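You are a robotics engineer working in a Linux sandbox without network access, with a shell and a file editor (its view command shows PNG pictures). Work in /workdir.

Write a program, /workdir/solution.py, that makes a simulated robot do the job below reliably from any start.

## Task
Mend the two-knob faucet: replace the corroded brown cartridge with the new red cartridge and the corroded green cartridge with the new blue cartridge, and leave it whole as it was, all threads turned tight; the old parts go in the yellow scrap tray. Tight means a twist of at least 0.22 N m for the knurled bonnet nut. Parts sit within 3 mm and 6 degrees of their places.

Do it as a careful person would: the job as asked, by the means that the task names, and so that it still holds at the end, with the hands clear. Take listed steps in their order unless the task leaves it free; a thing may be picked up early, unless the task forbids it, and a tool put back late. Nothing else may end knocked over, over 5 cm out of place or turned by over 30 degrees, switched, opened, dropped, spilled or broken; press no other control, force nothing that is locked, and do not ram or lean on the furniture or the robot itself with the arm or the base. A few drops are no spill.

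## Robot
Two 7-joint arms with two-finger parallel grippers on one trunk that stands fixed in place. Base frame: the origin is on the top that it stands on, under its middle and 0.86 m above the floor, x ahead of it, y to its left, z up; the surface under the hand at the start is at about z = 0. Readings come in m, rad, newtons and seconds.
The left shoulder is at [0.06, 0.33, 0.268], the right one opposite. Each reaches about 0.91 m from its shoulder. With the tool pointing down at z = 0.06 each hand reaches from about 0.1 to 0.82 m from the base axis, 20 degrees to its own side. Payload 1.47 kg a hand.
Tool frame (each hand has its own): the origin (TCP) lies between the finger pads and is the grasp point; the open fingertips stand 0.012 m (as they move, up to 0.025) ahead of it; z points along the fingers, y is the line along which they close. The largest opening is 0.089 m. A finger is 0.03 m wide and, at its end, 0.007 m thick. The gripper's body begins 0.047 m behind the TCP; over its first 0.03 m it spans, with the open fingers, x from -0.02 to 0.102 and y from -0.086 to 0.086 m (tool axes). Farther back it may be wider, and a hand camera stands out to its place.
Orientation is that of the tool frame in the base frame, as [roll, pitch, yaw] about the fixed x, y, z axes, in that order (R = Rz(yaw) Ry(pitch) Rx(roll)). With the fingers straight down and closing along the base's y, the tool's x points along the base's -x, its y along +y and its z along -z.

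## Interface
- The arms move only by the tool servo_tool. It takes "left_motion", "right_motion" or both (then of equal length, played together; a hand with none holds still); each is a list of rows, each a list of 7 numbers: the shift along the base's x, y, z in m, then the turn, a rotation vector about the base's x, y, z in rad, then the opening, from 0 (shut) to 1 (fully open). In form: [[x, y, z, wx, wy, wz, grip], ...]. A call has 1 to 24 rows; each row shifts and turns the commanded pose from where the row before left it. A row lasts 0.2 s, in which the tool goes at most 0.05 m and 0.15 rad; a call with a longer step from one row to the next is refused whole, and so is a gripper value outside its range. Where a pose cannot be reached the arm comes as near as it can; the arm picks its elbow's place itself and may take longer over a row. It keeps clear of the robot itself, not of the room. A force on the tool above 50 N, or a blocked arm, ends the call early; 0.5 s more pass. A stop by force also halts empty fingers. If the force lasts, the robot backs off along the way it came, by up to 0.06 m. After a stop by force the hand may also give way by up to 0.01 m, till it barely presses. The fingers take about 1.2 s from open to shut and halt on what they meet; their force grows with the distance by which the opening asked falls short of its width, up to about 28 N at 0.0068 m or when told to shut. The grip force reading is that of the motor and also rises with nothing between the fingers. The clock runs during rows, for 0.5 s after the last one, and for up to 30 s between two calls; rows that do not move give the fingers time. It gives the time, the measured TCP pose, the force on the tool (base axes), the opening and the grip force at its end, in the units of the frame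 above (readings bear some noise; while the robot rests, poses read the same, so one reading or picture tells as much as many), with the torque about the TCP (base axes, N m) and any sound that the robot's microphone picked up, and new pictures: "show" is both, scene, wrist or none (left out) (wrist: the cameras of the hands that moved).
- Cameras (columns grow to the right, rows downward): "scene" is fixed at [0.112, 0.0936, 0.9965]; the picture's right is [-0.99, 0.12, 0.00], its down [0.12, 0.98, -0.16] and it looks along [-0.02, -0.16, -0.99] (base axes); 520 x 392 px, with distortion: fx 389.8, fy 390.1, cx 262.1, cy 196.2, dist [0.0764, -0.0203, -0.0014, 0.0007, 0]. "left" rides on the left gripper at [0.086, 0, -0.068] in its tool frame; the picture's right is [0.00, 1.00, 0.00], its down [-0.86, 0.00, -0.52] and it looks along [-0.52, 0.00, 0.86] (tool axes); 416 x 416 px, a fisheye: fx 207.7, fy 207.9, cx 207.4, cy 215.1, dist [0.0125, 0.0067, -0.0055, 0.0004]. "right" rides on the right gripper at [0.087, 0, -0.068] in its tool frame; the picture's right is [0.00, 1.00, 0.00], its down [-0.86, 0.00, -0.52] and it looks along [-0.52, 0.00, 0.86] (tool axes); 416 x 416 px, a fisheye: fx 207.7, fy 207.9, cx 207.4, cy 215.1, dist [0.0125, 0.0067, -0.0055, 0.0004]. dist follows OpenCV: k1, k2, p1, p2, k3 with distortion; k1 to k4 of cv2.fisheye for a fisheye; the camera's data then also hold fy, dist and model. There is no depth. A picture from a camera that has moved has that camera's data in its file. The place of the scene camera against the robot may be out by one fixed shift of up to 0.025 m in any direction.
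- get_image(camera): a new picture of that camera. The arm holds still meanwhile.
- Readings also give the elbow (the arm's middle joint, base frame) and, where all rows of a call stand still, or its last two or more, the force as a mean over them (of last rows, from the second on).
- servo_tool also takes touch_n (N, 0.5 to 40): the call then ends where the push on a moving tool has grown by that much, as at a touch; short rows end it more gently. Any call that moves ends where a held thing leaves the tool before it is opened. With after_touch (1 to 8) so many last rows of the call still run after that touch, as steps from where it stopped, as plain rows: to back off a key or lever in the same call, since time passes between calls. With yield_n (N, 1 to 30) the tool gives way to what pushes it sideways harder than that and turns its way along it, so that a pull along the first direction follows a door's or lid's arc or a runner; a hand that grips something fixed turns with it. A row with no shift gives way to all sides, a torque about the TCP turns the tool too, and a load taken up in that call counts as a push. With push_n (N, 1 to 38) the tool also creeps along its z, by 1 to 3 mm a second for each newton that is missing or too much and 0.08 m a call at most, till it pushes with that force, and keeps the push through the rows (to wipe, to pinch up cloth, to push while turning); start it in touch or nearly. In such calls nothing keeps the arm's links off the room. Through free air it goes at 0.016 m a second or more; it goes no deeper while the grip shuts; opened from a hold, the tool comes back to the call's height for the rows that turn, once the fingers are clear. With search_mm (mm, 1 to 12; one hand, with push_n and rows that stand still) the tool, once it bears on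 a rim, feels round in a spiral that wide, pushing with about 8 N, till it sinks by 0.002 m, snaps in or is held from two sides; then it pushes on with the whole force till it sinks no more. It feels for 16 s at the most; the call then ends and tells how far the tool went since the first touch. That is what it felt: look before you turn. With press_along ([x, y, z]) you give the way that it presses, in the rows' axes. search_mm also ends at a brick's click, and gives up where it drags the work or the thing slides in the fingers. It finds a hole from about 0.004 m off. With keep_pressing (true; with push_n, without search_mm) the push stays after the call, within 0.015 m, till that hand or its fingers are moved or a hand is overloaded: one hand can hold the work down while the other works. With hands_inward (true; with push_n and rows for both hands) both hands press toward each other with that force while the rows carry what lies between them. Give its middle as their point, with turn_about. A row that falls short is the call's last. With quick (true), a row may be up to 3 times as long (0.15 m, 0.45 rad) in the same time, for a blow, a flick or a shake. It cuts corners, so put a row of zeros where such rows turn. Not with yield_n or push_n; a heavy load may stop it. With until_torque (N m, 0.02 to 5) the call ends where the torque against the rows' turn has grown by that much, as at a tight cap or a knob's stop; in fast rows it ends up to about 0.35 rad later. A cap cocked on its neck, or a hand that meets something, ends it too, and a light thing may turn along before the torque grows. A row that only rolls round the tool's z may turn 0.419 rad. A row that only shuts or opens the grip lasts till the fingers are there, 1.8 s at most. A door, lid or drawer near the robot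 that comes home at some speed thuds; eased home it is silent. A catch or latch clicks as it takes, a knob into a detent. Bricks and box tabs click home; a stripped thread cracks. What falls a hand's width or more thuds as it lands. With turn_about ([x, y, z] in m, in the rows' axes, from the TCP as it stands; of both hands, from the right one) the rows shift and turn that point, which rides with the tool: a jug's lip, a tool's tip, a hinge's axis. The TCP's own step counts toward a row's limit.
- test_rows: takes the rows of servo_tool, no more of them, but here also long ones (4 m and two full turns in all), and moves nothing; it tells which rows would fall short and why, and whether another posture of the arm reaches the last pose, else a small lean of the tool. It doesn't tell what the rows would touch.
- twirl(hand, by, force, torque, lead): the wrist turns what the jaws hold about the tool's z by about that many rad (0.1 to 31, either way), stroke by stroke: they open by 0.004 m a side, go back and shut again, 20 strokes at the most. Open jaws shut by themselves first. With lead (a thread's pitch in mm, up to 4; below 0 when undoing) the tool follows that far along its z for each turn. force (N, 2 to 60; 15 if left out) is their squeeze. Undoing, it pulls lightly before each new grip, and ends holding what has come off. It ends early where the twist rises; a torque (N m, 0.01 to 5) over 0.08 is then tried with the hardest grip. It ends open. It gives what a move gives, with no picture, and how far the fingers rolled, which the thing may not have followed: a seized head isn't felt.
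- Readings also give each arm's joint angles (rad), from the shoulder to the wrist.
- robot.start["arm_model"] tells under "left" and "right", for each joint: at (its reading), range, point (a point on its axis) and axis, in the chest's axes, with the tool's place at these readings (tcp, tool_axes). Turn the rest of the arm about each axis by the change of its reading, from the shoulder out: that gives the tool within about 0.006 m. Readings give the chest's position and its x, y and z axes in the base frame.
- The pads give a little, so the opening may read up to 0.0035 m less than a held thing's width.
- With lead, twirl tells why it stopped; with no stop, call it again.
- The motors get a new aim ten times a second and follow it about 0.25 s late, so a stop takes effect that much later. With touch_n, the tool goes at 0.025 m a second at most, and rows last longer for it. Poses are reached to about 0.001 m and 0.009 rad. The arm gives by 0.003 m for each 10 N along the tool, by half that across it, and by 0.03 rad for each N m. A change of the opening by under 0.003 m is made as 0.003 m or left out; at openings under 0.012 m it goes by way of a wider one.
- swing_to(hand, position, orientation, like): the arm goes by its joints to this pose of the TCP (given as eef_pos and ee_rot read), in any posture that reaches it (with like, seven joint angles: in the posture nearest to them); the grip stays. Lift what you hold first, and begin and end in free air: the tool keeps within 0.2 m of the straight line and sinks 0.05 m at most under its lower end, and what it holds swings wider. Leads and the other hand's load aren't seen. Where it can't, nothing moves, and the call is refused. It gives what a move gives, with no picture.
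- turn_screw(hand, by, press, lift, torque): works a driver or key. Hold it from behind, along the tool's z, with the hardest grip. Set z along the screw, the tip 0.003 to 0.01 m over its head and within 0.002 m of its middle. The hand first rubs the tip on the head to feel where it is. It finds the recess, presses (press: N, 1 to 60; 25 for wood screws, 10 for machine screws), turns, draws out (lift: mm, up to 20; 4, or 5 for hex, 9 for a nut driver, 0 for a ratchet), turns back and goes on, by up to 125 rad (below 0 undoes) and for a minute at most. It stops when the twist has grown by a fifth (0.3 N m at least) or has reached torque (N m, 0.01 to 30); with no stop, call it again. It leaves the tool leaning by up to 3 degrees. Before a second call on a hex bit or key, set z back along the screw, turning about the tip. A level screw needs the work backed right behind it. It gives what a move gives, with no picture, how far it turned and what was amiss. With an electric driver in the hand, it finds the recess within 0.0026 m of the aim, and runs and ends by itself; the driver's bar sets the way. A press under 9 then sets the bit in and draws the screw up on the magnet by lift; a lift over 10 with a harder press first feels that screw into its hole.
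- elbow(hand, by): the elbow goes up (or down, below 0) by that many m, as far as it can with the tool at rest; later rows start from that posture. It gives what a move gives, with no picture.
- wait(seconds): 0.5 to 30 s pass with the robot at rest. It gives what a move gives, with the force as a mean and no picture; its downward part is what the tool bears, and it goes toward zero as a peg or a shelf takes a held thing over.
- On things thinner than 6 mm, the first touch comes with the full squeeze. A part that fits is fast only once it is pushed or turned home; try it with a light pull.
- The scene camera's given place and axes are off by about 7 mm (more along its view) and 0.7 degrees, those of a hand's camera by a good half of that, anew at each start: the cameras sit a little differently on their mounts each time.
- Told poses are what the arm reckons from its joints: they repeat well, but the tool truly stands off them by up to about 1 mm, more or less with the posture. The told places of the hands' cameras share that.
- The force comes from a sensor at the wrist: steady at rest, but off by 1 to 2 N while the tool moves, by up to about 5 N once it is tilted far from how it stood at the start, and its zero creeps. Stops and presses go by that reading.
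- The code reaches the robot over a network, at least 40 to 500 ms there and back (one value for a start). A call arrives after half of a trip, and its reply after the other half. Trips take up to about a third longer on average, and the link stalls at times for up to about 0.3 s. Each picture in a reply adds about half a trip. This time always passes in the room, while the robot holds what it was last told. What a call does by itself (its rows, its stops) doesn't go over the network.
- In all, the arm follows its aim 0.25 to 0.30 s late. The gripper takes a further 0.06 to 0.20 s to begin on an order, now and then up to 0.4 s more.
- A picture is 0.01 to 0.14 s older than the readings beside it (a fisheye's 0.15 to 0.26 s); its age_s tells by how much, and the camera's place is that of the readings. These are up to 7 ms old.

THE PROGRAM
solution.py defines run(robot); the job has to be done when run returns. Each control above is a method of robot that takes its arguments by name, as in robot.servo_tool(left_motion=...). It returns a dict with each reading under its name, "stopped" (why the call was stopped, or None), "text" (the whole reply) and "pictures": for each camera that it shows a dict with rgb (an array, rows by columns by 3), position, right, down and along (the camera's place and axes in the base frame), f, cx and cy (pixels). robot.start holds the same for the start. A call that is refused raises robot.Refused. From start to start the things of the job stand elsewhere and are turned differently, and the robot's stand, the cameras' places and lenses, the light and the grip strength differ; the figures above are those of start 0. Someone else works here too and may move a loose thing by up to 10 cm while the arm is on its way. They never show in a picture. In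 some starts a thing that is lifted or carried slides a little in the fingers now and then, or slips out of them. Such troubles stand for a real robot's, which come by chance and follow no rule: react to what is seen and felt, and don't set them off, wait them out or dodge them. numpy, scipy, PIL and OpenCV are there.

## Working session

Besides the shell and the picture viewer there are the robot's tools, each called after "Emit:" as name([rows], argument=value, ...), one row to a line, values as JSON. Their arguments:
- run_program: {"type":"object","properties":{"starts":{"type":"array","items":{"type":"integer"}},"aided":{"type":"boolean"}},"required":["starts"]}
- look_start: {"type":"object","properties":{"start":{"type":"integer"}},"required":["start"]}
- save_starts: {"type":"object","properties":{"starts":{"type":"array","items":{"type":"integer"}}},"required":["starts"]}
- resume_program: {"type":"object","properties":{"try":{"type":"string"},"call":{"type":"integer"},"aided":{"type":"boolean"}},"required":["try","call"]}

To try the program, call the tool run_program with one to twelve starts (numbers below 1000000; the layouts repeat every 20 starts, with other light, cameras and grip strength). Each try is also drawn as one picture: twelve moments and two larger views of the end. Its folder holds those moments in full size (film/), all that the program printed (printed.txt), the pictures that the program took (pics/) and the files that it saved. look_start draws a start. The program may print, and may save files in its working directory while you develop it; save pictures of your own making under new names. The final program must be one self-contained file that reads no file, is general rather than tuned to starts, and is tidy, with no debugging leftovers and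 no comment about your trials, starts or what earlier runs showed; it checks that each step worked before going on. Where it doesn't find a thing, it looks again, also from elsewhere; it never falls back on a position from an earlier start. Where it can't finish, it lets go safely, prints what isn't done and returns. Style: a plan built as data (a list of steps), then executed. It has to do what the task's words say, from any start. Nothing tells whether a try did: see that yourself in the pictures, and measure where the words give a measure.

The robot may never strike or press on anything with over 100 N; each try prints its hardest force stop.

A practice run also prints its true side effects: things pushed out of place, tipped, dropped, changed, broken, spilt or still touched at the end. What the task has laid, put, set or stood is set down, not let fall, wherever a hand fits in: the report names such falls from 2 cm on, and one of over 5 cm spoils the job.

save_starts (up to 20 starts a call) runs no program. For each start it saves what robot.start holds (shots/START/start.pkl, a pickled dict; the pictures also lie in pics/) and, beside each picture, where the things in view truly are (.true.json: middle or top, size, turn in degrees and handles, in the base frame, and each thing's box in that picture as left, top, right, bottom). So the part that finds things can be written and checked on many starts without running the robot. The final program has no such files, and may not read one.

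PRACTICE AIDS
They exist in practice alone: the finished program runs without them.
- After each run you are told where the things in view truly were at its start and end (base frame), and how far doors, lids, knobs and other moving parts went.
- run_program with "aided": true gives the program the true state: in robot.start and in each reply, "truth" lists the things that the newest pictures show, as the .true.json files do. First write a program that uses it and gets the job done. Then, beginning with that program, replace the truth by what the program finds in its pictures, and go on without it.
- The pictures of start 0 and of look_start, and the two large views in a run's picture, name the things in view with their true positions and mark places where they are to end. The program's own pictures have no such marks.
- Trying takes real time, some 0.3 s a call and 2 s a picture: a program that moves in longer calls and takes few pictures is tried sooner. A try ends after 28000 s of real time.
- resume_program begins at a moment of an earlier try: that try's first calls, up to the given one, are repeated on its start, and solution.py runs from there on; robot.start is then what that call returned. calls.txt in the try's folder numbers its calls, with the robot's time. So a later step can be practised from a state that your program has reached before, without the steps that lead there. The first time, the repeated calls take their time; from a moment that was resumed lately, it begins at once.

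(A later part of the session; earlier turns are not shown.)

Emit:
run_program(starts=[80,81,82,83,84,85,86,87,88,89,92,96], aided=true)

```text
start 80: the program ran to its end; ended at 1432 s after 1189 calls; force stops 1, the hardest at 53 N; side effects: none; picture: runs/045_start80/film.png
truly, at the start (base frame, m): new red cartridge middle [0.096, -0.238, 0.01], turned -89.0 degrees; new blue cartridge middle [0.134, -0.143, 0.03], turned 150.0 degrees; chrome spout cover middle [0.251, 0.02, 0.096], turned -90.0 degrees; red faucet knob middle [0.285, 0.071, 0.106], turned -90.0 degrees; blue faucet knob middle [0.285, -0.031, 0.106], turned -90.0 degrees; scrap top [0.295, 0.228, 0.016], turned -90.0 degrees; brush washer key middle [0.41, -0.12, 0.038], slid to -0.0 (shut 0.0, open 0.003); brush washer middle [0.463, -0.14, 0.073], turned -90.0 degrees; shaker start key middle [0.41, 0.065, 0.035], slid to -0.0 (shut 0.0, open 0.003); shaker cradle middle [0.455, 0.048, 0.049], turned to -0.0 degrees (shut 0.0, open 8.0); faucet body middle [0.285, 0.02, 0.045], turned -90.0 degrees; yellow scrap tray middle [0.295, 0.228, 0.023], turned -90.0 degrees; charger switch middle [0.465, 0.24, 0.027], turned to -0.0 degrees (shut 0.0, open 50.0); rechargeable battery middle [0.486, 0.004, 0.058], turned 0.0 degrees; brush washer plug middle [0.676, 0.16, 0.192], turned -90.0 degrees; battery charger plug middle [0.676, 0.22, 0.192], turned -90.0 degrees
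truly, at the end (base frame, m): new red cartridge middle [0.288, 0.07, 0.082], turned 131.0 degrees; new blue cartridge middle [0.288, -0.031, 0.082], turned 150.0 degrees; chrome spout cover middle [0.254, 0.018, 0.096], turned -90.0 degrees; knurled bonnet nut middle [0.287, 0.07, 0.075], turned 146.0 degrees; knurled bonnet nut middle [0.287, -0.032, 0.075], turned -103.0 degrees; red faucet knob middle [0.287, 0.07, 0.106], turned -93.0 degrees; blue faucet knob middle [0.287, -0.032, 0.106], turned -90.0 degrees; corroded brown cartridge middle [0.307, 0.199, 0.046], turned -96.0 degrees; corroded green cartridge middle [0.309, 0.254, 0.046], turned -61.0 degrees; scrap top [0.297, 0.227, 0.016], turned -90.0 degrees; flosser wand middle [0.421, -0.49, 0.126], turned -90.0 degrees; beaker middle [0.21, -0.47, 0.043], turned 0.0 degrees; nail lamp timer key middle [0.448, 0.438, 0.086], slid to -0.0 (shut 0.0, open 0.003); gel nail swatch middle [0.222, 0.42, 0.004], turned 0.0 degrees; flosser switch middle [0.442, -0.435, 0.038], turned to -0.0 degrees (shut 0.0, open 50.0); wax warmer middle [0.497, 0.64, 0.057], turned -90.0 degrees
truly, parts that move: brush washer key slides from 0 (shut) to 3 (open) mm: -0 at the start, -0 to -0 on the way, -0 at the end; shaker start key slides from 0 (shut) to 3 (open) mm: -0 at the start, -0 to -0 on the way, -0 at the end; shaker cradle turns from 0 (shut) to 8 (open) degrees: -0 at the start, -0 to -0 on the way, -0 at the end; charger switch turns from 0 (shut) to 50 (open) degrees: -0 at the start, -0 to -0 on the way, -0 at the end; flosser switch turns from 0 (shut) to 50 (open) degrees: -0 at the start, -0 to -0 on the way, -0 at the end; nail lamp timer key slides from 0 (shut) to 3 (open) mm: -0 at the start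, -0 to -0 on the way, -0 at the end; wax warmer lid turns from 0 (shut) to 105 (open) degrees: -0 at the start, -0 to -0 on the way, -0 at the end; wax warmer dial turns from 0 (shut) to 200 (open) degrees: 0 at the start, 0 to 0 on the way, 0 at the end
stand_up red cartridge: the red cartridge slipped out of the fingers
The faucet is mended.

start 81: the program ran to its end; ended at 1908 s after 1556 calls; force stops 1, the hardest at 50 N; side effects: none; picture: runs/045_start81/film.png
truly, at the start (base frame, m): new red cartridge middle [0.185, -0.2, 0.03], turned -44.0 degrees; new blue cartridge middle [0.147, -0.135, 0.01], turned 90.0 degrees; chrome spout cover middle [0.301, 0.07, 0.096], turned -90.0 degrees; red faucet knob middle [0.335, 0.121, 0.106], turned -90.0 degrees; blue faucet knob middle [0.335, 0.019, 0.106], turned -90.0 degrees; scrap top [0.345, 0.278, 0.016], turned -90.0 degrees; yellow scrap tray middle [0.345, 0.278, 0.023], turned -90.0 degrees; shaker start key middle [0.46, 0.115, 0.035], slid to -0.0 (shut 0.0, open 0.003); charger switch middle [0.515, 0.29, 0.027], turned to -0.0 degrees (shut 0.0, open 50.0); shaker cradle middle [0.505, 0.098, 0.049], turned to -0.0 degrees (shut 0.0, open 8.0); brush washer key middle [0.46, -0.07, 0.038], slid to -0.0 (shut 0.0, open 0.003); faucet body middle [0.335, 0.07, 0.045], turned -90.0 degrees; battery charger middle [0.543, 0.25, 0.024], turned -90.0 degrees; rechargeable battery middle [0.536, 0.054, 0.058], turned 0.0 degrees; polish shaker middle [0.498, 0.09, 0.03], turned -90.0 degrees; brush washer middle [0.513, -0.09, 0.073], turned -90.0 degrees
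truly, at the end (base frame, m): chrome spout cover middle [0.303, 0.07, 0.096], turned -92.0 degrees; red faucet knob middle [0.338, 0.12, 0.106], turned -91.0 degrees; blue faucet knob middle [0.337, 0.018, 0.106], turned -90.0 degrees; corroded brown cartridge middle [0.36, 0.251, 0.046], turned -88.0 degrees; corroded green cartridge middle [0.337, 0.304, 0.046], turned -61.0 degrees; scrap top [0.348, 0.277, 0.016], turned -90.0 degrees; gel nail swatch middle [0.272, 0.53, 0.004], turned 0.0 degrees; beaker middle [0.26, -0.42, 0.043], turned 0.0 degrees; gel nail swatch middle [0.272, 0.47, 0.004], turned 0.0 degrees; nail lamp timer key middle [0.498, 0.488, 0.086], slid to -0.0 (shut 0.0, open 0.003); flosser wand middle [0.471, -0.44, 0.126], turned -90.0 degrees; gel nail swatch middle [0.272, 0.41, 0.004], turned 0.0 degrees; nail lamp middle [0.483, 0.46, 0.042], turned -90.0 degrees; wax pot middle [0.55, 0.674, 0.089], turned -90.0 degrees; flosser switch middle [0.492, -0.385, 0.038], turned to -0.0 degrees (shut 0.0, open 50.0); wax warmer middle [0.547, 0.69, 0.057], turned -90.0 degrees
truly, parts that move: shaker start key slides from 0 (shut) to 3 (open) mm: -0 at the start, -0 to -0 on the way, -0 at the end; charger switch turns from 0 (shut) to 50 (open) degrees: -0 at the start, -0 to -0 on the way, -0 at the end; shaker cradle turns from 0 (shut) to 8 (open) degrees: -0 at the start, -0 to -0 on the way, -0 at the end; brush washer key slides from 0 (shut) to 3 (open) mm: -0 at the start, -0 to -0 on the way, -0 at the end; flosser switch turns from 0 (shut) to 50 (open) degrees: -0 at the start, -0 to -0 on the way, -0 at the end; nail lamp timer key slides from 0 (shut) to 3 (open) mm: -0 at the start, -0 to -0 on the way, -0 at the end;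 wax warmer dial turns from 0 (shut) to 200 (open) degrees: 0 at the start, 0 to 0 on the way, 0 at the end; wax warmer lid turns from 0 (shut) to 105 (open) degrees: -0 at the start, -0 to -0 on the way, -0 at the end
insert red cartridge: the left hand did not get through
insert red cartridge: the red cartridge does not sit home
insert red cartridge: the red cartridge does not sit home
The faucet is mended.

start 82: the program ran to its end; ended at 1998 s after 1462 calls; force stops 0; side effects: none; picture: runs/045_start82/film.png
truly, at the start (base frame, m): new red cartridge middle [0.223, -0.198, 0.042], turned 151.0 degrees; new blue cartridge middle [0.13, -0.163, 0.03], turned 102.0 degrees; chrome spout cover middle [0.251, 0.07, 0.096], turned -90.0 degrees; red faucet knob middle [0.285, 0.121, 0.106], turned -90.0 degrees; blue faucet knob middle [0.285, 0.019, 0.106], turned -90.0 degrees; scrap top [0.259, 0.217, 0.016], turned -7.0 degrees; brush washer key middle [0.41, -0.07, 0.038], slid to -0.0 (shut 0.0, open 0.003); shaker cradle middle [0.455, 0.098, 0.049], turned to -0.0 degrees (shut 0.0, open 8.0); charger switch middle [0.465, 0.29, 0.027], turned to -0.0 degrees (shut 0.0, open 50.0); shaker start key middle [0.41, 0.115, 0.035], slid to -0.0 (shut 0.0, open 0.003); brush washer plug middle [0.676, 0.21, 0.192], turned -90.0 degrees; battery charger plug middle [0.676, 0.27, 0.192], turned -90.0 degrees; battery charger middle [0.493, 0.25, 0.024], turned -90.0 degrees; brush washer middle [0.463, -0.09, 0.073], turned -90.0 degrees; rechargeable battery middle [0.486, 0.054, 0.058], turned 0.0 degrees; polish shaker middle [0.448, 0.09, 0.03], turned -90.0 degrees
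truly, at the end (base frame, m): chrome spout cover middle [0.254, 0.071, 0.096], turned -91.0 degrees; red faucet knob middle [0.287, 0.121, 0.106], turned -91.0 degrees; blue faucet knob middle [0.286, 0.019, 0.106], turned -89.0 degrees; corroded brown cartridge middle [0.286, 0.202, 0.046], turned -90.0 degrees; corroded green cartridge middle [0.232, 0.208, 0.046], turned -92.0 degrees; scrap top [0.261, 0.217, 0.016], turned -7.0 degrees; nail lamp timer key middle [0.448, 0.488, 0.086], slid to -0.0 (shut 0.0, open 0.003); gel nail swatch middle [0.222, 0.53, 0.004], turned 0.0 degrees; flosser wand middle [0.421, -0.44, 0.126], turned -90.0 degrees; beaker middle [0.21, -0.42, 0.043], turned 0.0 degrees; gel nail swatch middle [0.222, 0.47, 0.004], turned 0.0 degrees; gel nail swatch middle [0.222, 0.41, 0.004], turned 0.0 degrees; wax pot middle [0.5, 0.674, 0.089], turned -90.0 degrees; nail lamp middle [0.433, 0.46, 0.042], turned -90.0 degrees; flosser switch middle [0.442, -0.385, 0.038], turned to -0.0 degrees (shut 0.0, open 50.0); wax warmer middle [0.497, 0.69, 0.057], turned -90.0 degrees
truly, parts that move: brush washer key slides from 0 (shut) to 3 (open) mm: -0 at the start, -0 to -0 on the way, -0 at the end; shaker cradle turns from 0 (shut) to 8 (open) degrees: -0 at the start, -0 to -0 on the way, -0 at the end; charger switch turns from 0 (shut) to 50 (open) degrees: -0 at the start, -0 to -0 on the way, -0 at the end; shaker start key slides from 0 (shut) to 3 (open) mm: -0 at the start, -0 to -0 on the way, -0 at the end; flosser switch turns from 0 (shut) to 50 (open) degrees: -0 at the start, -0 to -0 on the way, -0 at the end; nail lamp timer key slides from 0 (shut) to 3 (open) mm: -0 at the start, -0 to -0 on the way, -0 at the end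; wax warmer lid turns from 0 (shut) to 105 (open) degrees: -0 at the start, -0 to -0 on the way, -0 at the end; wax warmer dial turns from 0 (shut) to 200 (open) degrees: 0 at the start, 0 to 0 on the way, 0 at the end
survey : the blue cartridge is not found
insert blue cartridge: the left hand did not get through
The faucet is mended.

start 83: the program ran to its end; ended at 1247 s after 1009 calls; force stops 0; side effects: none; picture: runs/045_start83/film.png
truly, at the start (base frame, m): new red cartridge middle [0.378, -0.005, 0.042], turned 17.0 degrees; new blue cartridge middle [0.183, 0.038, 0.03], turned 153.0 degrees; chrome spout cover middle [0.301, 0.12, 0.096], turned -90.0 degrees; red faucet knob middle [0.335, 0.171, 0.106], turned -90.0 degrees; blue faucet knob middle [0.335, 0.069, 0.106], turned -90.0 degrees; scrap top [0.345, 0.328, 0.016], turned -90.0 degrees; toothbrush dock plug middle [0.726, -0.14, 0.192], turned -90.0 degrees; rechargeable battery middle [0.536, 0.104, 0.058], turned 0.0 degrees; brush washer key middle [0.46, -0.02, 0.038], slid to -0.0 (shut 0.0, open 0.003); brush washer middle [0.513, -0.04, 0.073], turned -90.0 degrees; yellow scrap tray middle [0.345, 0.328, 0.023], turned -90.0 degrees; water flosser plug middle [0.726, -0.2, 0.192], turned -90.0 degrees; shaker cradle middle [0.505, 0.148, 0.049], turned to -0.0 degrees (shut 0.0, open 8.0); faucet body middle [0.335, 0.12, 0.045], turned -90.0 degrees; shaker start key middle [0.46, 0.165, 0.035], slid to -0.0 (shut 0.0, open 0.003); charger switch middle [0.515, 0.34, 0.027], turned to -0.0 degrees (shut 0.0, open 50.0)
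truly, at the end (base frame, m): chrome spout cover middle [0.304, 0.119, 0.096], turned -90.0 degrees; red faucet knob middle [0.336, 0.17, 0.106], turned -90.0 degrees; blue faucet knob middle [0.337, 0.068, 0.106], turned -90.0 degrees; corroded brown cartridge middle [0.357, 0.302, 0.046], turned -120.0 degrees; corroded green cartridge middle [0.36, 0.357, 0.046], turned -119.0 degrees; scrap top [0.347, 0.328, 0.016], turned -90.0 degrees; gel nail swatch middle [0.272, 0.52, 0.004], turned 0.0 degrees; gel nail swatch middle [0.272, 0.46, 0.004], turned 0.0 degrees; nail lamp timer key middle [0.498, 0.538, 0.086], slid to -0.0 (shut 0.0, open 0.003); beaker middle [0.26, -0.37, 0.043], turned 0.0 degrees; flosser wand middle [0.471, -0.39, 0.126], turned -90.0 degrees; nail lamp middle [0.483, 0.51, 0.042], turned -90.0 degrees; yellow scrap tray middle [0.347, 0.328, 0.023], turned -90.0 degrees; wax pot middle [0.55, 0.724, 0.089], turned -90.0 degrees; flosser switch middle [0.492, -0.335, 0.038], turned to -0.0 degrees (shut 0.0, open 50.0); wax warmer middle [0.547, 0.74, 0.057], turned -90.0 degrees
truly, parts that move: brush washer key slides from 0 (shut) to 3 (open) mm: -0 at the start, -0 to -0 on the way, -0 at the end; shaker cradle turns from 0 (shut) to 8 (open) degrees: -0 at the start, -0 to -0 on the way, -0 at the end; shaker start key slides from 0 (shut) to 3 (open) mm: -0 at the start, -0 to -0 on the way, -0 at the end; charger switch turns from 0 (shut) to 50 (open) degrees: -0 at the start, -0 to -0 on the way, -0 at the end; nail lamp timer key slides from 0 (shut) to 3 (open) mm: -0 at the start, -0 to -0 on the way, -0 at the end; flosser switch turns from 0 (shut) to 50 (open) degrees: -0 at the start, -0 to -0 on the way, -0 at the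 end; wax warmer dial turns from 0 (shut) to 200 (open) degrees: 0 at the start, 0 to 0 on the way, 0 at the end; wax warmer lid turns from 0 (shut) to 105 (open) degrees: -0 at the start, -0 to -0 on the way, -0 at the end
The faucet is mended.

start 84: the program ran to its end; ended at 373 s after 418 calls; force stops 0; side effects: none; picture: runs/045_start84/film.png
truly, at the start (base frame, m): new red cartridge middle [0.423, -0.151, 0.026], turned -87.0 degrees; new blue cartridge middle [0.149, -0.223, 0.01], turned -89.0 degrees; chrome spout cover middle [0.301, -0.03, 0.096], turned -90.0 degrees; red faucet knob middle [0.335, 0.021, 0.106], turned -90.0 degrees; blue faucet knob middle [0.335, -0.081, 0.106], turned -90.0 degrees; scrap top [0.345, 0.178, 0.016], turned -90.0 degrees; brush washer key middle [0.46, -0.17, 0.038], slid to -0.0 (shut 0.0, open 0.003); yellow scrap tray middle [0.345, 0.178, 0.023], turned -90.0 degrees; faucet body middle [0.335, -0.03, 0.045], turned -90.0 degrees; shaker start key middle [0.46, 0.015, 0.035], slid to -0.0 (shut 0.0, open 0.003); shaker cradle middle [0.505, -0.002, 0.049], turned to -0.0 degrees (shut 0.0, open 8.0); brush washer middle [0.513, -0.19, 0.073], turned -90.0 degrees; rechargeable battery middle [0.536, -0.046, 0.058], turned 0.0 degrees; faucet repair board middle [0.295, -0.03, 0.02], turned -90.0 degrees; nail lamp timer key middle [0.498, 0.388, 0.086], slid to -0.0 (shut 0.0, open 0.003); battery charger middle [0.543, 0.15, 0.024], turned -90.0 degrees
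truly, at the end (base frame, m): new red cartridge middle [0.232, 0.061, 0.042], turned 162.0 degrees; new blue cartridge middle [0.149, -0.223, 0.01], turned -89.0 degrees; chrome spout cover middle [0.301, -0.03, 0.096], turned -90.0 degrees; red faucet knob middle [0.335, 0.021, 0.106], turned -90.0 degrees; blue faucet knob middle [0.335, -0.081, 0.106], turned -90.0 degrees; scrap top [0.345, 0.178, 0.016], turned -90.0 degrees; beaker middle [0.26, -0.52, 0.043], turned 0.0 degrees; flosser wand middle [0.471, -0.54, 0.126], turned -90.0 degrees; gel nail swatch middle [0.272, 0.43, 0.004], turned 0.0 degrees; gel nail swatch middle [0.272, 0.37, 0.004], turned 0.0 degrees; flosser switch middle [0.492, -0.485, 0.038], turned to -0.0 degrees (shut 0.0, open 50.0); nail lamp timer key middle [0.498, 0.388, 0.086], slid to -0.0 (shut 0.0, open 0.003); water flosser middle [0.551, -0.51, 0.088], turned -90.0 degrees; gel nail swatch middle [0.272, 0.31, 0.004], turned 0.0 degrees; nail lamp middle [0.483, 0.36, 0.042], turned -90.0 degrees; flosser hose middle [0.582, -0.592, 0.023]
truly, parts that move: brush washer key slides from 0 (shut) to 3 (open) mm: -0 at the start, -0 to -0 on the way, -0 at the end; shaker start key slides from 0 (shut) to 3 (open) mm: -0 at the start, -0 to -0 on the way, -0 at the end; shaker cradle turns from 0 (shut) to 8 (open) degrees: -0 at the start, -0 to -0 on the way, -0 at the end; nail lamp timer key slides from 0 (shut) to 3 (open) mm: -0 at the start, -0 to -0 on the way, -0 at the end; flosser switch turns from 0 (shut) to 50 (open) degrees: -0 at the start, -0 to -0 on the way, -0 at the end; charger switch turns from 0 (shut) to 50 (open) degrees: -0 at the start, -0 to -0 on the way, -0 at the end; wax warmer lid turns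 from 0 (shut) to 105 (open) degrees: -0 at the start, -0 to -0 on the way, -0 at the end; wax warmer dial turns from 0 (shut) to 200 (open) degrees: 0 at the start, 0 to 0 on the way, 0 at the end
stand_up blue cartridge: the left hand did not get through
stand_up blue cartridge: the left hand did not get through
stand_up blue cartridge: the left hand did not get through
stand_up blue cartridge: the left hand did not get through
stand_up blue cartridge: the left hand did not get through
stand_up blue cartridge: the left hand did not get through
stand_up blue cartridge: the left hand did not get through
Not done: stand_up blue cartridge; take_off blue knob; take_off red knob; take_off cover; take_off red nut; scrap brown cartridge; insert red cartridge; screw_on red nut; take_off blue nut; scrap green cartridge; insert blue cartridge; screw_on blue nut; fit_cover cover; fit_knob red knob; fit_knob blue knob; sight_faucet; withdraw

start 85: the program ran to its end; ended at 1799 s after 1115 calls; force stops 0; side effects: none; picture: runs/045_start85/film.png
truly, at the start (base frame, m): new red cartridge middle [0.243, -0.296, 0.01], turned 8.0 degrees; new blue cartridge middle [0.22, -0.14, 0.042], turned -144.0 degrees; chrome spout cover middle [0.251, 0.02, 0.096], turned -90.0 degrees; red faucet knob middle [0.285, 0.071, 0.106], turned -90.0 degrees; blue faucet knob middle [0.285, -0.031, 0.106], turned -90.0 degrees; scrap top [0.161, 0.01, 0.016], turned 6.0 degrees; brush washer key middle [0.41, -0.12, 0.038], slid to -0.0 (shut 0.0, open 0.003); brush washer middle [0.463, -0.14, 0.073], turned -90.0 degrees; shaker cradle middle [0.455, 0.048, 0.049], turned to -0.0 degrees (shut 0.0, open 8.0); shaker start key middle [0.41, 0.065, 0.035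], slid to -0.0 (shut 0.0, open 0.003); rechargeable battery middle [0.486, 0.004, 0.058], turned 0.0 degrees; faucet body middle [0.285, 0.02, 0.045], turned -90.0 degrees; brush washer plug middle [0.676, 0.16, 0.192], turned -90.0 degrees; polish shaker middle [0.448, 0.04, 0.03], turned -90.0 degrees; toothbrush dock plug middle [0.676, -0.24, 0.192], turned -90.0 degrees; battery charger plug middle [0.676, 0.22, 0.192], turned -90.0 degrees
truly, at the end (base frame, m): chrome spout cover middle [0.252, 0.02, 0.096], turned -90.0 degrees; red faucet knob middle [0.286, 0.07, 0.106], turned -91.0 degrees; blue faucet knob middle [0.286, -0.032, 0.106], turned -89.0 degrees; corroded brown cartridge middle [0.187, 0.001, 0.046], turned -91.0 degrees; corroded green cartridge middle [0.137, 0.018, 0.046], turned -1.0 degrees; scrap top [0.162, 0.009, 0.016], turned 5.0 degrees; flosser wand middle [0.421, -0.49, 0.126], turned -90.0 degrees; beaker middle [0.21, -0.47, 0.043], turned 0.0 degrees; gel nail swatch middle [0.222, 0.48, 0.004], turned 0.0 degrees; nail lamp timer key middle [0.448, 0.438, 0.086], slid to -0.0 (shut 0.0, open 0.003); wax pot middle [0.5, 0.624, 0.089], turned -90.0 degrees; gel nail swatch middle [0.222, 0.42, 0.004], turned 0.0 degrees; flosser switch middle [0.442, -0.435, 0.038], turned to -0.0 degrees (shut 0.0, open 50.0); wax warmer middle [0.497, 0.64, 0.057], turned -90.0 degrees; gel nail swatch middle [0.222, 0.36, 0.004], turned 0.0 degrees; nail lamp middle [0.433, 0.41, 0.042], turned -90.0 degrees
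truly, parts that move: brush washer key slides from 0 (shut) to 3 (open) mm: -0 at the start, -0 to -0 on the way, -0 at the end; shaker cradle turns from 0 (shut) to 8 (open) degrees: -0 at the start, -0 to -0 on the way, -0 at the end; shaker start key slides from 0 (shut) to 3 (open) mm: -0 at the start, -0 to -0 on the way, -0 at the end; charger switch turns from 0 (shut) to 50 (open) degrees: -0 at the start, -0 to -0 on the way, -0 at the end; flosser switch turns from 0 (shut) to 50 (open) degrees: -0 at the start, -0 to -0 on the way, -0 at the end; nail lamp timer key slides from 0 (shut) to 3 (open) mm: -0 at the start, -0 to -0 on the way, -0 at the end; wax warmer lid turns from 0 (shut) to 105 (open) degrees: -0 at the start, -0 to -0 on the way, -0 at the end; wax warmer dial turns from 0 (shut) to 200 (open) degrees: 0 at the start, 0 to 0 on the way, 0 at the end
The faucet is mended.

start 86: the program ran to its end; ended at 1578 s after 1022 calls; force stops 0; side effects: none; picture: runs/045_start86/film.png
truly, at the start (base frame, m): new red cartridge middle [0.266, -0.179, 0.042], turned 45.0 degrees; new blue cartridge middle [0.342, -0.227, 0.042], turned -171.0 degrees; chrome spout cover middle [0.301, -0.03, 0.096], turned -90.0 degrees; red faucet knob middle [0.335, 0.021, 0.106], turned -90.0 degrees; blue faucet knob middle [0.335, -0.081, 0.106], turned -90.0 degrees; scrap top [0.345, 0.178, 0.016], turned -90.0 degrees; shaker start key middle [0.46, 0.015, 0.035], slid to -0.0 (shut 0.0, open 0.003); shaker cradle middle [0.505, -0.002, 0.049], turned to -0.0 degrees (shut 0.0, open 8.0); yellow scrap tray middle [0.345, 0.178, 0.023], turned -90.0 degrees; battery charger middle [0.543, 0.15, 0.024], turned -90.0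 degrees; brush washer plug middle [0.726, 0.11, 0.192], turned -90.0 degrees; battery charger plug middle [0.726, 0.17, 0.192], turned -90.0 degrees; rechargeable battery middle [0.536, -0.046, 0.058], turned 0.0 degrees; polish shaker middle [0.498, -0.01, 0.03], turned -90.0 degrees; faucet body middle [0.335, -0.03, 0.045], turned -90.0 degrees; nail lamp timer key middle [0.498, 0.388, 0.086], slid to -0.0 (shut 0.0, open 0.003)
truly, at the end (base frame, m): new blue cartridge middle [0.337, -0.081, 0.082], turned -171.0 degrees; chrome spout cover middle [0.304, -0.03, 0.096], turned -90.0 degrees; red faucet knob middle [0.336, 0.021, 0.106], turned -88.0 degrees; blue faucet knob middle [0.337, -0.081, 0.106], turned -90.0 degrees; corroded brown cartridge middle [0.358, 0.15, 0.046], turned -60.0 degrees; corroded green cartridge middle [0.358, 0.204, 0.046], turned -61.0 degrees; scrap top [0.347, 0.178, 0.016], turned -90.0 degrees; beaker middle [0.26, -0.52, 0.043], turned 0.0 degrees; flosser wand middle [0.471, -0.54, 0.126], turned -90.0 degrees; gel nail swatch middle [0.272, 0.43, 0.004], turned 0.0 degrees; wax warmer lid middle [0.55, 0.59, 0.12], turned to -0.0 degrees (shut 0.0, open 105.0); gel nail swatch middle [0.272, 0.37, 0.004], turned 0.0 degrees; flosser switch middle [0.492, -0.485, 0.038], turned to -0.0 degrees (shut 0.0, open 50.0); wax pot middle [0.55, 0.574, 0.089], turned -90.0 degrees; nail lamp timer key middle [0.498, 0.388, 0.086], slid to -0.0 (shut 0.0, open 0.003); wax warmer middle [0.547, 0.59, 0.057], turned -90.0 degrees
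truly, parts that move: shaker start key slides from 0 (shut) to 3 (open) mm: -0 at the start, -0 to -0 on the way, -0 at the end; shaker cradle turns from 0 (shut) to 8 (open) degrees: -0 at the start, -0 to -0 on the way, -0 at the end; nail lamp timer key slides from 0 (shut) to 3 (open) mm: -0 at the start, -0 to -0 on the way, -0 at the end; brush washer key slides from 0 (shut) to 3 (open) mm: -0 at the start, -0 to -0 on the way, -0 at the end; flosser switch turns from 0 (shut) to 50 (open) degrees: -0 at the start, -0 to -0 on the way, -0 at the end; charger switch turns from 0 (shut) to 50 (open) degrees: -0 at the start, -0 to -0 on the way, -0 at the end; wax warmer lid turns from 0 (shut) to 105 (open) degrees: -0 at the start, -0 to -0 on the way, -0 at the end; wax warmer dial turns from 0 (shut) to 200 (open) degrees: 0 at the start, 0 to 0 on the way, 0 at the end
The faucet is mended.

start 87: the program ran to its end; ended at 1916 s after 1362 calls; force stops 1, the hardest at 50 N; side effects: none; picture: runs/045_start87/film.png
truly, at the start (base frame, m): new red cartridge middle [0.1, -0.076, 0.01], turned 86.0 degrees; new blue cartridge middle [0.372, -0.193, 0.026], turned 107.0 degrees; chrome spout cover middle [0.251, -0.08, 0.096], turned -90.0 degrees; red faucet knob middle [0.285, -0.029, 0.106], turned -90.0 degrees; blue faucet knob middle [0.285, -0.131, 0.106], turned -90.0 degrees; scrap top [0.295, 0.128, 0.016], turned -90.0 degrees; brush washer plug middle [0.676, 0.06, 0.192], turned -90.0 degrees; shaker cradle middle [0.455, -0.052, 0.049], turned to -0.0 degrees (shut 0.0, open 8.0); shaker start key middle [0.41, -0.035, 0.035], slid to -0.0 (shut 0.0, open 0.003); battery charger plug middle [0.676, 0.12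, 0.192], turned -90.0 degrees; charger switch middle [0.465, 0.14, 0.027], turned to -0.0 degrees (shut 0.0, open 50.0); rechargeable battery middle [0.486, -0.096, 0.058], turned 0.0 degrees; yellow scrap tray middle [0.295, 0.128, 0.023], turned -90.0 degrees; faucet body middle [0.285, -0.08, 0.045], turned -90.0 degrees; battery charger middle [0.493, 0.1, 0.024], turned -90.0 degrees; brush washer key middle [0.41, -0.22, 0.038], slid to -0.0 (shut 0.0, open 0.003)
truly, at the end (base frame, m): new red cartridge middle [0.287, -0.028, 0.082], turned -162.0 degrees; new blue cartridge middle [0.286, -0.131, 0.082], turned 23.0 degrees; chrome spout cover middle [0.253, -0.08, 0.096], turned -90.0 degrees; red faucet knob middle [0.287, -0.029, 0.106], turned -89.0 degrees; blue faucet knob middle [0.286, -0.131, 0.106], turned -91.0 degrees; corroded brown cartridge middle [0.31, 0.105, 0.046], turned -88.0 degrees; corroded green cartridge middle [0.285, 0.154, 0.046], turned -90.0 degrees; scrap top [0.297, 0.128, 0.016], turned -90.0 degrees; filling jug middle [0.257, 0.579, 0.063], turned 100.0 degrees; beaker middle [0.21, -0.57, 0.043], turned 0.0 degrees; flosser wand middle [0.421, -0.59, 0.126], turned -90.0 degrees; wax warmer lid middle [0.5, 0.54, 0.12], turned to -0.0 degrees (shut 0.0, open 105.0); wax warmer dial middle [0.408, 0.54, 0.034], turned to 0.0 degrees (shut 0.0, open 200.0); flosser switch middle [0.442, -0.535, 0.038], turned to -0.0 degrees (shut 0.0, open 50.0); wax pot middle [0.5, 0.524, 0.089], turned -90.0 degrees; water flosser middle [0.501, -0.56, 0.088], turned -90.0 degrees
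truly, parts that move: shaker cradle turns from 0 (shut) to 8 (open) degrees: -0 at the start, -0 to -0 on the way, -0 at the end; shaker start key slides from 0 (shut) to 3 (open) mm: -0 at the start, -0 to -0 on the way, -0 at the end; charger switch turns from 0 (shut) to 50 (open) degrees: -0 at the start, -0 to -0 on the way, -0 at the end; brush washer key slides from 0 (shut) to 3 (open) mm: -0 at the start, -0 to -0 on the way, -0 at the end; flosser switch turns from 0 (shut) to 50 (open) degrees: -0 at the start, -0 to -0 on the way, -0 at the end; nail lamp timer key slides from 0 (shut) to 3 (open) mm: -0 at the start, -0 to -0 on the way, -0 at the end; wax warmer lid turns from 0 (shut) to 105 (open) degrees: -0 at the start, -0 to -0 on the way, -0 at the end; wax warmer dial turns from 0 (shut) to 200 (open) degrees: 0 at the start, 0 to 0 on the way, 0 at the end
insert blue cartridge: the blue cartridge does not sit home
The faucet is mended.

start 88: the program ran to its end; ended at 1919 s after 1627 calls; force stops 0; side effects: none; picture: runs/045_start88/film.png
truly, at the start (base frame, m): new red cartridge middle [0.27, -0.218, 0.042], turned 121.0 degrees; new blue cartridge middle [0.307, -0.145, 0.042], turned 18.0 degrees; chrome spout cover middle [0.301, -0.03, 0.096], turned -90.0 degrees; red faucet knob middle [0.335, 0.021, 0.106], turned -90.0 degrees; blue faucet knob middle [0.335, -0.081, 0.106], turned -90.0 degrees; scrap top [0.345, 0.178, 0.016], turned -90.0 degrees; faucet body middle [0.335, -0.03, 0.045], turned -90.0 degrees; shaker start key middle [0.46, 0.015, 0.035], slid to -0.0 (shut 0.0, open 0.003); shaker cradle middle [0.505, -0.002, 0.049], turned to -0.0 degrees (shut 0.0, open 8.0); brush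 washer key middle [0.46, -0.17, 0.038], slid to -0.0 (shut 0.0, open 0.003); yellow scrap tray middle [0.345, 0.178, 0.023], turned -90.0 degrees; rechargeable battery middle [0.536, -0.046, 0.058], turned 0.0 degrees; brush washer middle [0.513, -0.19, 0.073], turned -90.0 degrees; polish shaker middle [0.498, -0.01, 0.03], turned -90.0 degrees; faucet repair board middle [0.295, -0.03, 0.02], turned -90.0 degrees; battery charger middle [0.543, 0.15, 0.024], turned -90.0 degrees
truly, at the end (base frame, m): new red cartridge middle [0.337, 0.021, 0.082], turned 121.0 degrees; new blue cartridge middle [0.251, 0.029, 0.042], turned 19.0 degrees; chrome spout cover middle [0.103, -0.099, 0.052], turned -90.0 degrees; knurled bonnet nut middle [0.336, 0.022, 0.075], turned -10.0 degrees; knurled bonnet nut middle [0.356, -0.221, 0.021], turned -22.0 degrees; red faucet knob middle [0.233, -0.109, 0.028], turned 60.0 degrees; blue faucet knob middle [0.233, 0.091, 0.028], turned -149.0 degrees; corroded brown cartridge middle [0.358, 0.152, 0.046], turned -89.0 degrees; corroded green cartridge middle [0.358, 0.204, 0.046], turned -60.0 degrees; scrap top [0.346, 0.178, 0.016], turned -90.0 degrees; beaker middle [0.26, -0.52, 0.043], turned 0.0 degrees; flosser wand middle [0.471, -0.54, 0.126], turned -90.0 degrees; gel nail swatch middle [0.272, 0.37, 0.004], turned 0.0 degrees; flosser switch middle [0.492, -0.485, 0.038], turned to -0.0 degrees (shut 0.0, open 50.0); wax pot middle [0.55, 0.574, 0.089], turned -90.0 degrees; nail lamp timer key middle [0.498, 0.388, 0.086], slid to -0.0 (shut 0.0, open 0.003)
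truly, parts that move: shaker start key slides from 0 (shut) to 3 (open) mm: -0 at the start, -0 to -0 on the way, -0 at the end; shaker cradle turns from 0 (shut) to 8 (open) degrees: -0 at the start, -0 to -0 on the way, -0 at the end; brush washer key slides from 0 (shut) to 3 (open) mm: -0 at the start, -0 to -0 on the way, -0 at the end; flosser switch turns from 0 (shut) to 50 (open) degrees: -0 at the start, -0 to -0 on the way, -0 at the end; nail lamp timer key slides from 0 (shut) to 3 (open) mm: -0 at the start, -0 to -0 on the way, -0 at the end; charger switch turns from 0 (shut) to 50 (open) degrees: -0 at the start, -0 to -0 on the way, -0 at the end; wax warmer lid turns from 0 (shut) to 105 (open) degrees: -0 at the start, -0 to -0 on the way, -0 at the end; wax warmer dial turns from 0 (shut) to 200 (open) degrees: 0 at the start, 0 to 0 on the way, 0 at the end
insert blue cartridge: the blue cartridge does not sit home
insert blue cartridge: the blue cartridge does not sit home
insert blue cartridge: the blue cartridge does not sit home
insert blue cartridge: the blue cartridge slid down to a thinner part
insert blue cartridge: the blue cartridge does not sit home
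insert blue cartridge: the blue cartridge does not sit home
insert blue cartridge: the blue cartridge does not sit home
Not done: insert blue cartridge; screw_on blue nut; fit_cover cover; fit_knob red knob; fit_knob blue knob; sight_faucet; withdraw

start 89: the program ran to its end; ended at 1426 s after 1177 calls; force stops 0; side effects: none; picture: runs/045_start89/film.png
truly, at the start (base frame, m): new red cartridge middle [0.21, 0.012, 0.042], turned 24.0 degrees; new blue cartridge middle [0.155, -0.059, 0.01], turned -94.0 degrees; chrome spout cover middle [0.301, 0.02, 0.096], turned -90.0 degrees; red faucet knob middle [0.335, 0.071, 0.106], turned -90.0 degrees; blue faucet knob middle [0.335, -0.031, 0.106], turned -90.0 degrees; scrap top [0.345, 0.228, 0.016], turned -90.0 degrees; brush washer key middle [0.46, -0.12, 0.038], slid to -0.0 (shut 0.0, open 0.003); brush washer middle [0.513, -0.14, 0.073], turned -90.0 degrees; charger switch middle [0.515, 0.24, 0.027], turned to -0.0 degrees (shut 0.0, open 50.0); yellow scrap tray middle [0.345, 0.228, 0.023], turned -90.0 degrees; shaker start key middle [0.46, 0.065, 0.035], slid to -0.0 (shut 0.0, open 0.003); shaker cradle middle [0.505, 0.048, 0.049], turned to -0.0 degrees (shut 0.0, open 8.0); battery charger middle [0.543, 0.2, 0.024], turned -90.0 degrees; rechargeable battery middle [0.536, 0.004, 0.058], turned 0.0 degrees; toothbrush dock plug middle [0.726, -0.24, 0.192], turned -90.0 degrees; faucet body middle [0.335, 0.02, 0.045], turned -90.0 degrees
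truly, at the end (base frame, m): new red cartridge middle [0.337, 0.07, 0.082], turned 24.0 degrees; new blue cartridge middle [0.337, -0.032, 0.082], turned 135.0 degrees; chrome spout cover middle [0.303, 0.019, 0.096], turned -90.0 degrees; red faucet knob middle [0.337, 0.07, 0.106], turned -90.0 degrees; blue faucet knob middle [0.336, -0.032, 0.106], turned -90.0 degrees; corroded brown cartridge middle [0.359, 0.202, 0.046], turned -90.0 degrees; corroded green cartridge middle [0.357, 0.253, 0.046], turned -61.0 degrees; scrap top [0.347, 0.228, 0.016], turned -90.0 degrees; beaker middle [0.26, -0.47, 0.043], turned 0.0 degrees; flosser wand middle [0.471, -0.49, 0.126], turned -90.0 degrees; gel nail swatch middle [0.272, 0.42, 0.004], turned 0.0 degrees; nail lamp timer key middle [0.498, 0.438, 0.086], slid to -0.0 (shut 0.0, open 0.003); gel nail swatch middle [0.272, 0.36, 0.004], turned 0.0 degrees; wax pot middle [0.55, 0.624, 0.089], turned -90.0 degrees; flosser switch middle [0.492, -0.435, 0.038], turned to -0.0 degrees (shut 0.0, open 50.0); wax warmer middle [0.547, 0.64, 0.057], turned -90.0 degrees
truly, parts that move: brush washer key slides from 0 (shut) to 3 (open) mm: -0 at the start, -0 to -0 on the way, -0 at the end; charger switch turns from 0 (shut) to 50 (open) degrees: -0 at the start, -0 to -0 on the way, -0 at the end; shaker start key slides from 0 (shut) to 3 (open) mm: -0 at the start, -0 to -0 on the way, -0 at the end; shaker cradle turns from 0 (shut) to 8 (open) degrees: -0 at the start, -0 to -0 on the way, -0 at the end; nail lamp timer key slides from 0 (shut) to 3 (open) mm: -0 at the start, -0 to -0 on the way, -0 at the end; flosser switch turns from 0 (shut) to 50 (open) degrees: -0 at the start, -0 to -0 on the way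, -0 at the end; wax warmer dial turns from 0 (shut) to 200 (open) degrees: 0 at the start, 0 to 0 on the way, 0 at the end; wax warmer lid turns from 0 (shut) to 105 (open) degrees: -0 at the start, -0 to -0 on the way, -0 at the end
The faucet is mended.

start 92: the program ran to its end; ended at 1401 s after 1119 calls; force stops 0; side effects: none; picture: runs/045_start92/film.png
truly, at the start (base frame, m): new red cartridge middle [0.152, -0.081, 0.01], turned 89.0 degrees; new blue cartridge middle [0.268, -0.113, 0.042], turned 142.0 degrees; chrome spout cover middle [0.301, 0.02, 0.096], turned -90.0 degrees; red faucet knob middle [0.335, 0.071, 0.106], turned -90.0 degrees; blue faucet knob middle [0.335, -0.031, 0.106], turned -90.0 degrees; scrap top [0.345, 0.228, 0.016], turned -90.0 degrees; brush washer key middle [0.46, -0.12, 0.038], slid to -0.0 (shut 0.0, open 0.003); brush washer middle [0.513, -0.14, 0.073], turned -90.0 degrees; rechargeable battery middle [0.536, 0.004, 0.058], turned 0.0 degrees; faucet body middle [0.335, 0.02, 0.045], turned -90.0 degrees; yellow scrap tray middle [0.345, 0.228, 0.023], turned -90.0 degrees; toothbrush dock plug middle [0.726, -0.24, 0.192], turned -90.0 degrees; shaker start key middle [0.46, 0.065, 0.035], slid to -0.0 (shut 0.0, open 0.003); shaker cradle middle [0.505, 0.048, 0.049], turned to -0.0 degrees (shut 0.0, open 8.0); water flosser plug middle [0.726, -0.3, 0.192], turned -90.0 degrees; charger switch middle [0.515, 0.24, 0.027], turned to -0.0 degrees (shut 0.0, open 50.0)
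truly, at the end (base frame, m): chrome spout cover middle [0.302, 0.022, 0.096], turned -89.0 degrees; red faucet knob middle [0.336, 0.072, 0.106], turned -92.0 degrees; blue faucet knob middle [0.337, -0.03, 0.106], turned -88.0 degrees; corroded brown cartridge middle [0.357, 0.201, 0.046], turned -60.0 degrees; corroded green cartridge middle [0.358, 0.255, 0.046], turned -60.0 degrees; scrap top [0.346, 0.229, 0.016], turned -90.0 degrees; beaker middle [0.26, -0.47, 0.043], turned 0.0 degrees; flosser wand middle [0.471, -0.49, 0.126], turned -90.0 degrees; gel nail swatch middle [0.272, 0.42, 0.004], turned 0.0 degrees; nail lamp timer key middle [0.498, 0.438, 0.086], slid to -0.0 (shut 0.0, open 0.003); gel nail swatch middle [0.272, 0.36, 0.004], turned 0.0 degrees; wax pot middle [0.55, 0.624, 0.089], turned -90.0 degrees; flosser switch middle [0.492, -0.435, 0.038], turned to -0.0 degrees (shut 0.0, open 50.0); wax warmer middle [0.547, 0.64, 0.057], turned -90.0 degrees; nail lamp middle [0.483, 0.41, 0.042], turned -90.0 degrees; water flosser middle [0.551, -0.46, 0.088], turned -90.0 degrees
truly, parts that move: brush washer key slides from 0 (shut) to 3 (open) mm: -0 at the start, -0 to -0 on the way, -0 at the end; shaker start key slides from 0 (shut) to 3 (open) mm: -0 at the start, -0 to -0 on the way, -0 at the end; shaker cradle turns from 0 (shut) to 8 (open) degrees: -0 at the start, -0 to -0 on the way, -0 at the end; charger switch turns from 0 (shut) to 50 (open) degrees: -0 at the start, -0 to -0 on the way, -0 at the end; flosser switch turns from 0 (shut) to 50 (open) degrees: -0 at the start, -0 to -0 on the way, -0 at the end; nail lamp timer key slides from 0 (shut) to 3 (open) mm: -0 at the start, -0 to -0 on the way, -0 at the end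; wax warmer dial turns from 0 (shut) to 200 (open) degrees: 0 at the start, 0 to 0 on the way, 0 at the end; wax warmer lid turns from 0 (shut) to 105 (open) degrees: -0 at the start, -0 to -0 on the way, -0 at the end
The faucet is mended.

start 96: the program ran to its end; ended at 1744 s after 1162 calls; force stops 0; side effects: none; picture: runs/045_start96/film.png
truly, at the start (base frame, m): new red cartridge middle [0.098, -0.141, 0.01], turned -91.0 degrees; new blue cartridge middle [0.247, -0.102, 0.042], turned -78.0 degrees; chrome spout cover middle [0.251, 0.07, 0.096], turned -90.0 degrees; red faucet knob middle [0.285, 0.121, 0.106], turned -90.0 degrees; blue faucet knob middle [0.285, 0.019, 0.106], turned -90.0 degrees; scrap top [0.295, 0.278, 0.016], turned -90.0 degrees; brush washer key middle [0.41, -0.07, 0.038], slid to -0.0 (shut 0.0, open 0.003); toothbrush dock plug middle [0.676, -0.19, 0.192], turned -90.0 degrees; brush washer middle [0.463, -0.09, 0.073], turned -90.0 degrees; water flosser plug middle [0.676, -0.25, 0.192], turned -90.0 degrees; rechargeable battery middle [0.486, 0.054, 0.058], turned 0.0 degrees; shaker cradle middle [0.455, 0.098, 0.049], turned to -0.0 degrees (shut 0.0, open 8.0); toothbrush dock cord middle [0.647, -0.209, 0.06]; toothbrush dock middle [0.54, -0.25, 0.021], turned -90.0 degrees; charger switch middle [0.465, 0.29, 0.027], turned to -0.0 degrees (shut 0.0, open 50.0); battery charger plug middle [0.676, 0.27, 0.192], turned -90.0 degrees
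truly, at the end (base frame, m): chrome spout cover middle [0.254, 0.069, 0.096], turned -89.0 degrees; red faucet knob middle [0.287, 0.12, 0.106], turned -91.0 degrees; blue faucet knob middle [0.288, 0.018, 0.106], turned 100.0 degrees; corroded brown cartridge middle [0.308, 0.248, 0.046], turned -90.0 degrees; corroded green cartridge middle [0.309, 0.304, 0.046], turned -59.0 degrees; scrap top [0.297, 0.277, 0.016], turned -90.0 degrees; nail lamp timer key middle [0.448, 0.488, 0.086], slid to -0.0 (shut 0.0, open 0.003); flosser wand middle [0.421, -0.44, 0.126], turned -90.0 degrees; beaker middle [0.21, -0.42, 0.043], turned 0.0 degrees; gel nail swatch middle [0.222, 0.47, 0.004], turned 0.0 degrees; gel nail swatch middle [0.222, 0.41, 0.004], turned 0.0 degrees; nail lamp middle [0.433, 0.46, 0.042], turned -90.0 degrees; flosser switch middle [0.442, -0.385, 0.038], turned to -0.0 degrees (shut 0.0, open 50.0); wax warmer middle [0.497, 0.69, 0.057], turned -90.0 degrees; water flosser middle [0.501, -0.41, 0.088], turned -90.0 degrees; flosser hose middle [0.532, -0.492, 0.023]
truly, parts that move: brush washer key slides from 0 (shut) to 3 (open) mm: -0 at the start, -0 to -0 on the way, -0 at the end; shaker cradle turns from 0 (shut) to 8 (open) degrees: -0 at the start, -0 to -0 on the way, -0 at the end; charger switch turns from 0 (shut) to 50 (open) degrees: -0 at the start, -0 to -0 on the way, -0 at the end; shaker start key slides from 0 (shut) to 3 (open) mm: -0 at the start, -0 to -0 on the way, -0 at the end; nail lamp timer key slides from 0 (shut) to 3 (open) mm: -0 at the start, -0 to -0 on the way, -0 at the end; flosser switch turns from 0 (shut) to 50 (open) degrees: -0 at the start, -0 to -0 on the way, -0 at the end; wax warmer lid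 turns from 0 (shut) to 105 (open) degrees: -0 at the start, -0 to -0 on the way, -0 at the end; wax warmer dial turns from 0 (shut) to 200 (open) degrees: 0 at the start, 0 to 0 on the way, 0 at the end
The faucet is mended.
```

```bash
cd /workdir; for s in 84 81 82; do n=$(grep -n "did not get through" runs/045_start$s/log.txt | head -1 | cut -d: -f1); echo "--- $s"; sed -n "$((n-7)),$((n+1))p" runs/045_start$s/log.txt | sed -e 's/  */ /g' | cut -c1-260; done; echo; grep -h "passed its limit" runs/045_*/log.txt | sed -e 's/  */ /g' | cut -c1-420
```

```text
--- 84
 #236 l t305 swing_to 1 [ 0.2599 -0.0513 0.2329] j0.8 -0.0 -0.0 2.1 0.7 1.3 -2.1 OFF 0.05 F [-0.6, 1.4, -2.7] Tz 0.16 g 0.0308 
 REFUSED swing_to it found no way there; nothing moved
 REFUSED swing_to it found no way there; nothing moved
 #238 l t306 1 [ 0.2598 -0.0508 0.2392] j7 -2.10 F [-0.9, 0.8, -3.0] Tz 0.11 g 0.0308 
 REFUSED swing_to it found no way there; nothing moved
 GLIDE left [ 0.2598 -0.0508 0.2392] -> [ 0.1732 -0.2214 0.0765]
 #240 l t309 8 [ 0.1873 -0.1927 0.1599] j1.0 0.4 0.2 1.8 0.4 1.2 -2.1 F [0.0, 1.3, -2.5] Tz 0.1 g 0.0308 ['left hand out of reach, approached as far as the arm can: row 8 (row 8: the arm would meet the other arm; short by 0.032 m and 0.087 rad)']
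 TROUBLE the left hand did not get through
 TROUBLE the left hand did not get through
--- 81
 REFUSED swing_to it found no way there; nothing moved
 REFUSED swing_to it found no way there; nothing moved
 #577 l t716 1 [0.3568 0.009 0.2352] j7 -2.33 F [1.3, -0.4, 0.6] Tz -0.02 g 0.0308 
 REFUSED swing_to it found no way there; nothing moved
 GLIDE left [0.3568 0.009 0.2352] -> [ 0.1858 -0.2001 0.1005]
 #579 l t718 8 [ 0.1894 -0.1954 0.1547] j1.1 0.3 0.3 1.9 -0.1 1.0 -1.8 F [1.2, -0.7, 0.1] Tz -0.02 g 0.0308 ['left hand out of reach, approached as far as the arm can: row 8 (row 8: the arm would meet the other arm; short by 0.005 m and 0.0 rad)']
 #580 l t720 2 {'touch_n': 8} [ 0.1877 -0.1973 0.1319] j7 -1.74 F [1.2, -1.0, 0.6] Tz -0.01 g 0.0308 ['left hand out of reach, approached as far as the arm can: row 1 (row 1: the arm would meet the other arm; short by 0.005 m and 0.0 rad)']
 TROUBLE the left hand did not get through
 TROUBLE the left hand did not get through
--- 82
 REFUSED swing_to it found no way there; nothing moved
 REFUSED swing_to it found no way there; nothing moved
 REFUSED swing_to it found no way there; nothing moved
 GLIDE left [0.3086 0.0118 0.2341] -> [ 0.1302 -0.1647 0.1005]
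 test: left hand would fall short: row 17, 18 (row 17: the arm would meet the other arm; short by 0.01 m and 0.157 rad; another posture of the arm reaches the last pose)
 #1119 l t1561 24 [ 0.2752 -0.109 0.154 ] j0.9 0.2 0.2 2.1 -0.0 0.9 0.9 F [-0.5, -0.1, -0.8] Tz -0.03 g 0.0308 
 #1120 l t1564 14 [ 0.1584 -0.1642 0.1544] j1.2 0.2 0.2 2.0 -0.0 0.9 2.4 F [-0.5, -0.2, -0.7] Tz -0.03 g 0.0308 ['left hand out of reach, approached as far as the arm can: row 14 (row 14: the arm would meet the other arm; short by 0.028 m and 0.0 rad)']
 TROUBLE the left hand did not get through
 TROUBLE the left hand did not get through

 #862 r SLIDE 0.048 42 [ 0.2871 -0.0318 0.1065] -> [ 0.2863 -0.0305 0.1573] g 0.0148 106:-5/3(15) 107:-9/2(15) 108:-10/2(16) 111:-12/1(18) 113:-15/1(19) 116:-15/1(19) 125:-14/2(19) 126:-15/1(19) 129:-12/2(19) 142:0/1(-1)!(left hand): the force on the tool passed its limit at 53 N (the readings are from after the [] 142:1/1(-0) 145:1/1(-0) 146:2/0(-0) 147:1/1(-0) 149:0/1(-0) 152:0/1(-0) 154:1/1(-0) 157:1/1(-0)
 #533 l SLIDE 0.048 42 [0.3359 0.1188 0.1076] -> [0.3439 0.112 0.1565] g 0.0148 108:-5/4(16) 108:-10/0(16) 111:-12/1(19) 113:-13/1(20) 115:-15/2(20) 118:-15/2(20) 118:-16/0(20) 122:-16/1(20) 124:-15/2(20) 127:-16/1(20) 129:-16/2(20) 150:-0/1(2)!(right hand): the force on the tool passed its limit at 50 N (the readings are from after the[] 149:0/2(2) 152:0/1(2) 154:0/1(1) 156:0/1(1)
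 #1034 r SLIDE 0.048 42 [ 0.2876 -0.1304 0.1072] -> [ 0.2928 -0.1289 0.1567] g 0.0201 107:-5/3(14) 108:-10/2(14) 111:-12/1(16) 113:-14/1(17) 114:-15/2(17) 116:-16/0(18) 119:-16/2(18) 127:-0/0(1)!(left hand): the force on the tool passed its limit at 50 N (the readings are from after the [] 129:-0/1(-0) 132:-1/1(-0) 135:-0/0(-0) 136:-0/1(-0) 140:-0/1(-0) 142:-0/0(-0) 144:-0/0(-0) 146:-1/1(-0) 149:-1/1(-0) 152:-1/0(-0)
```

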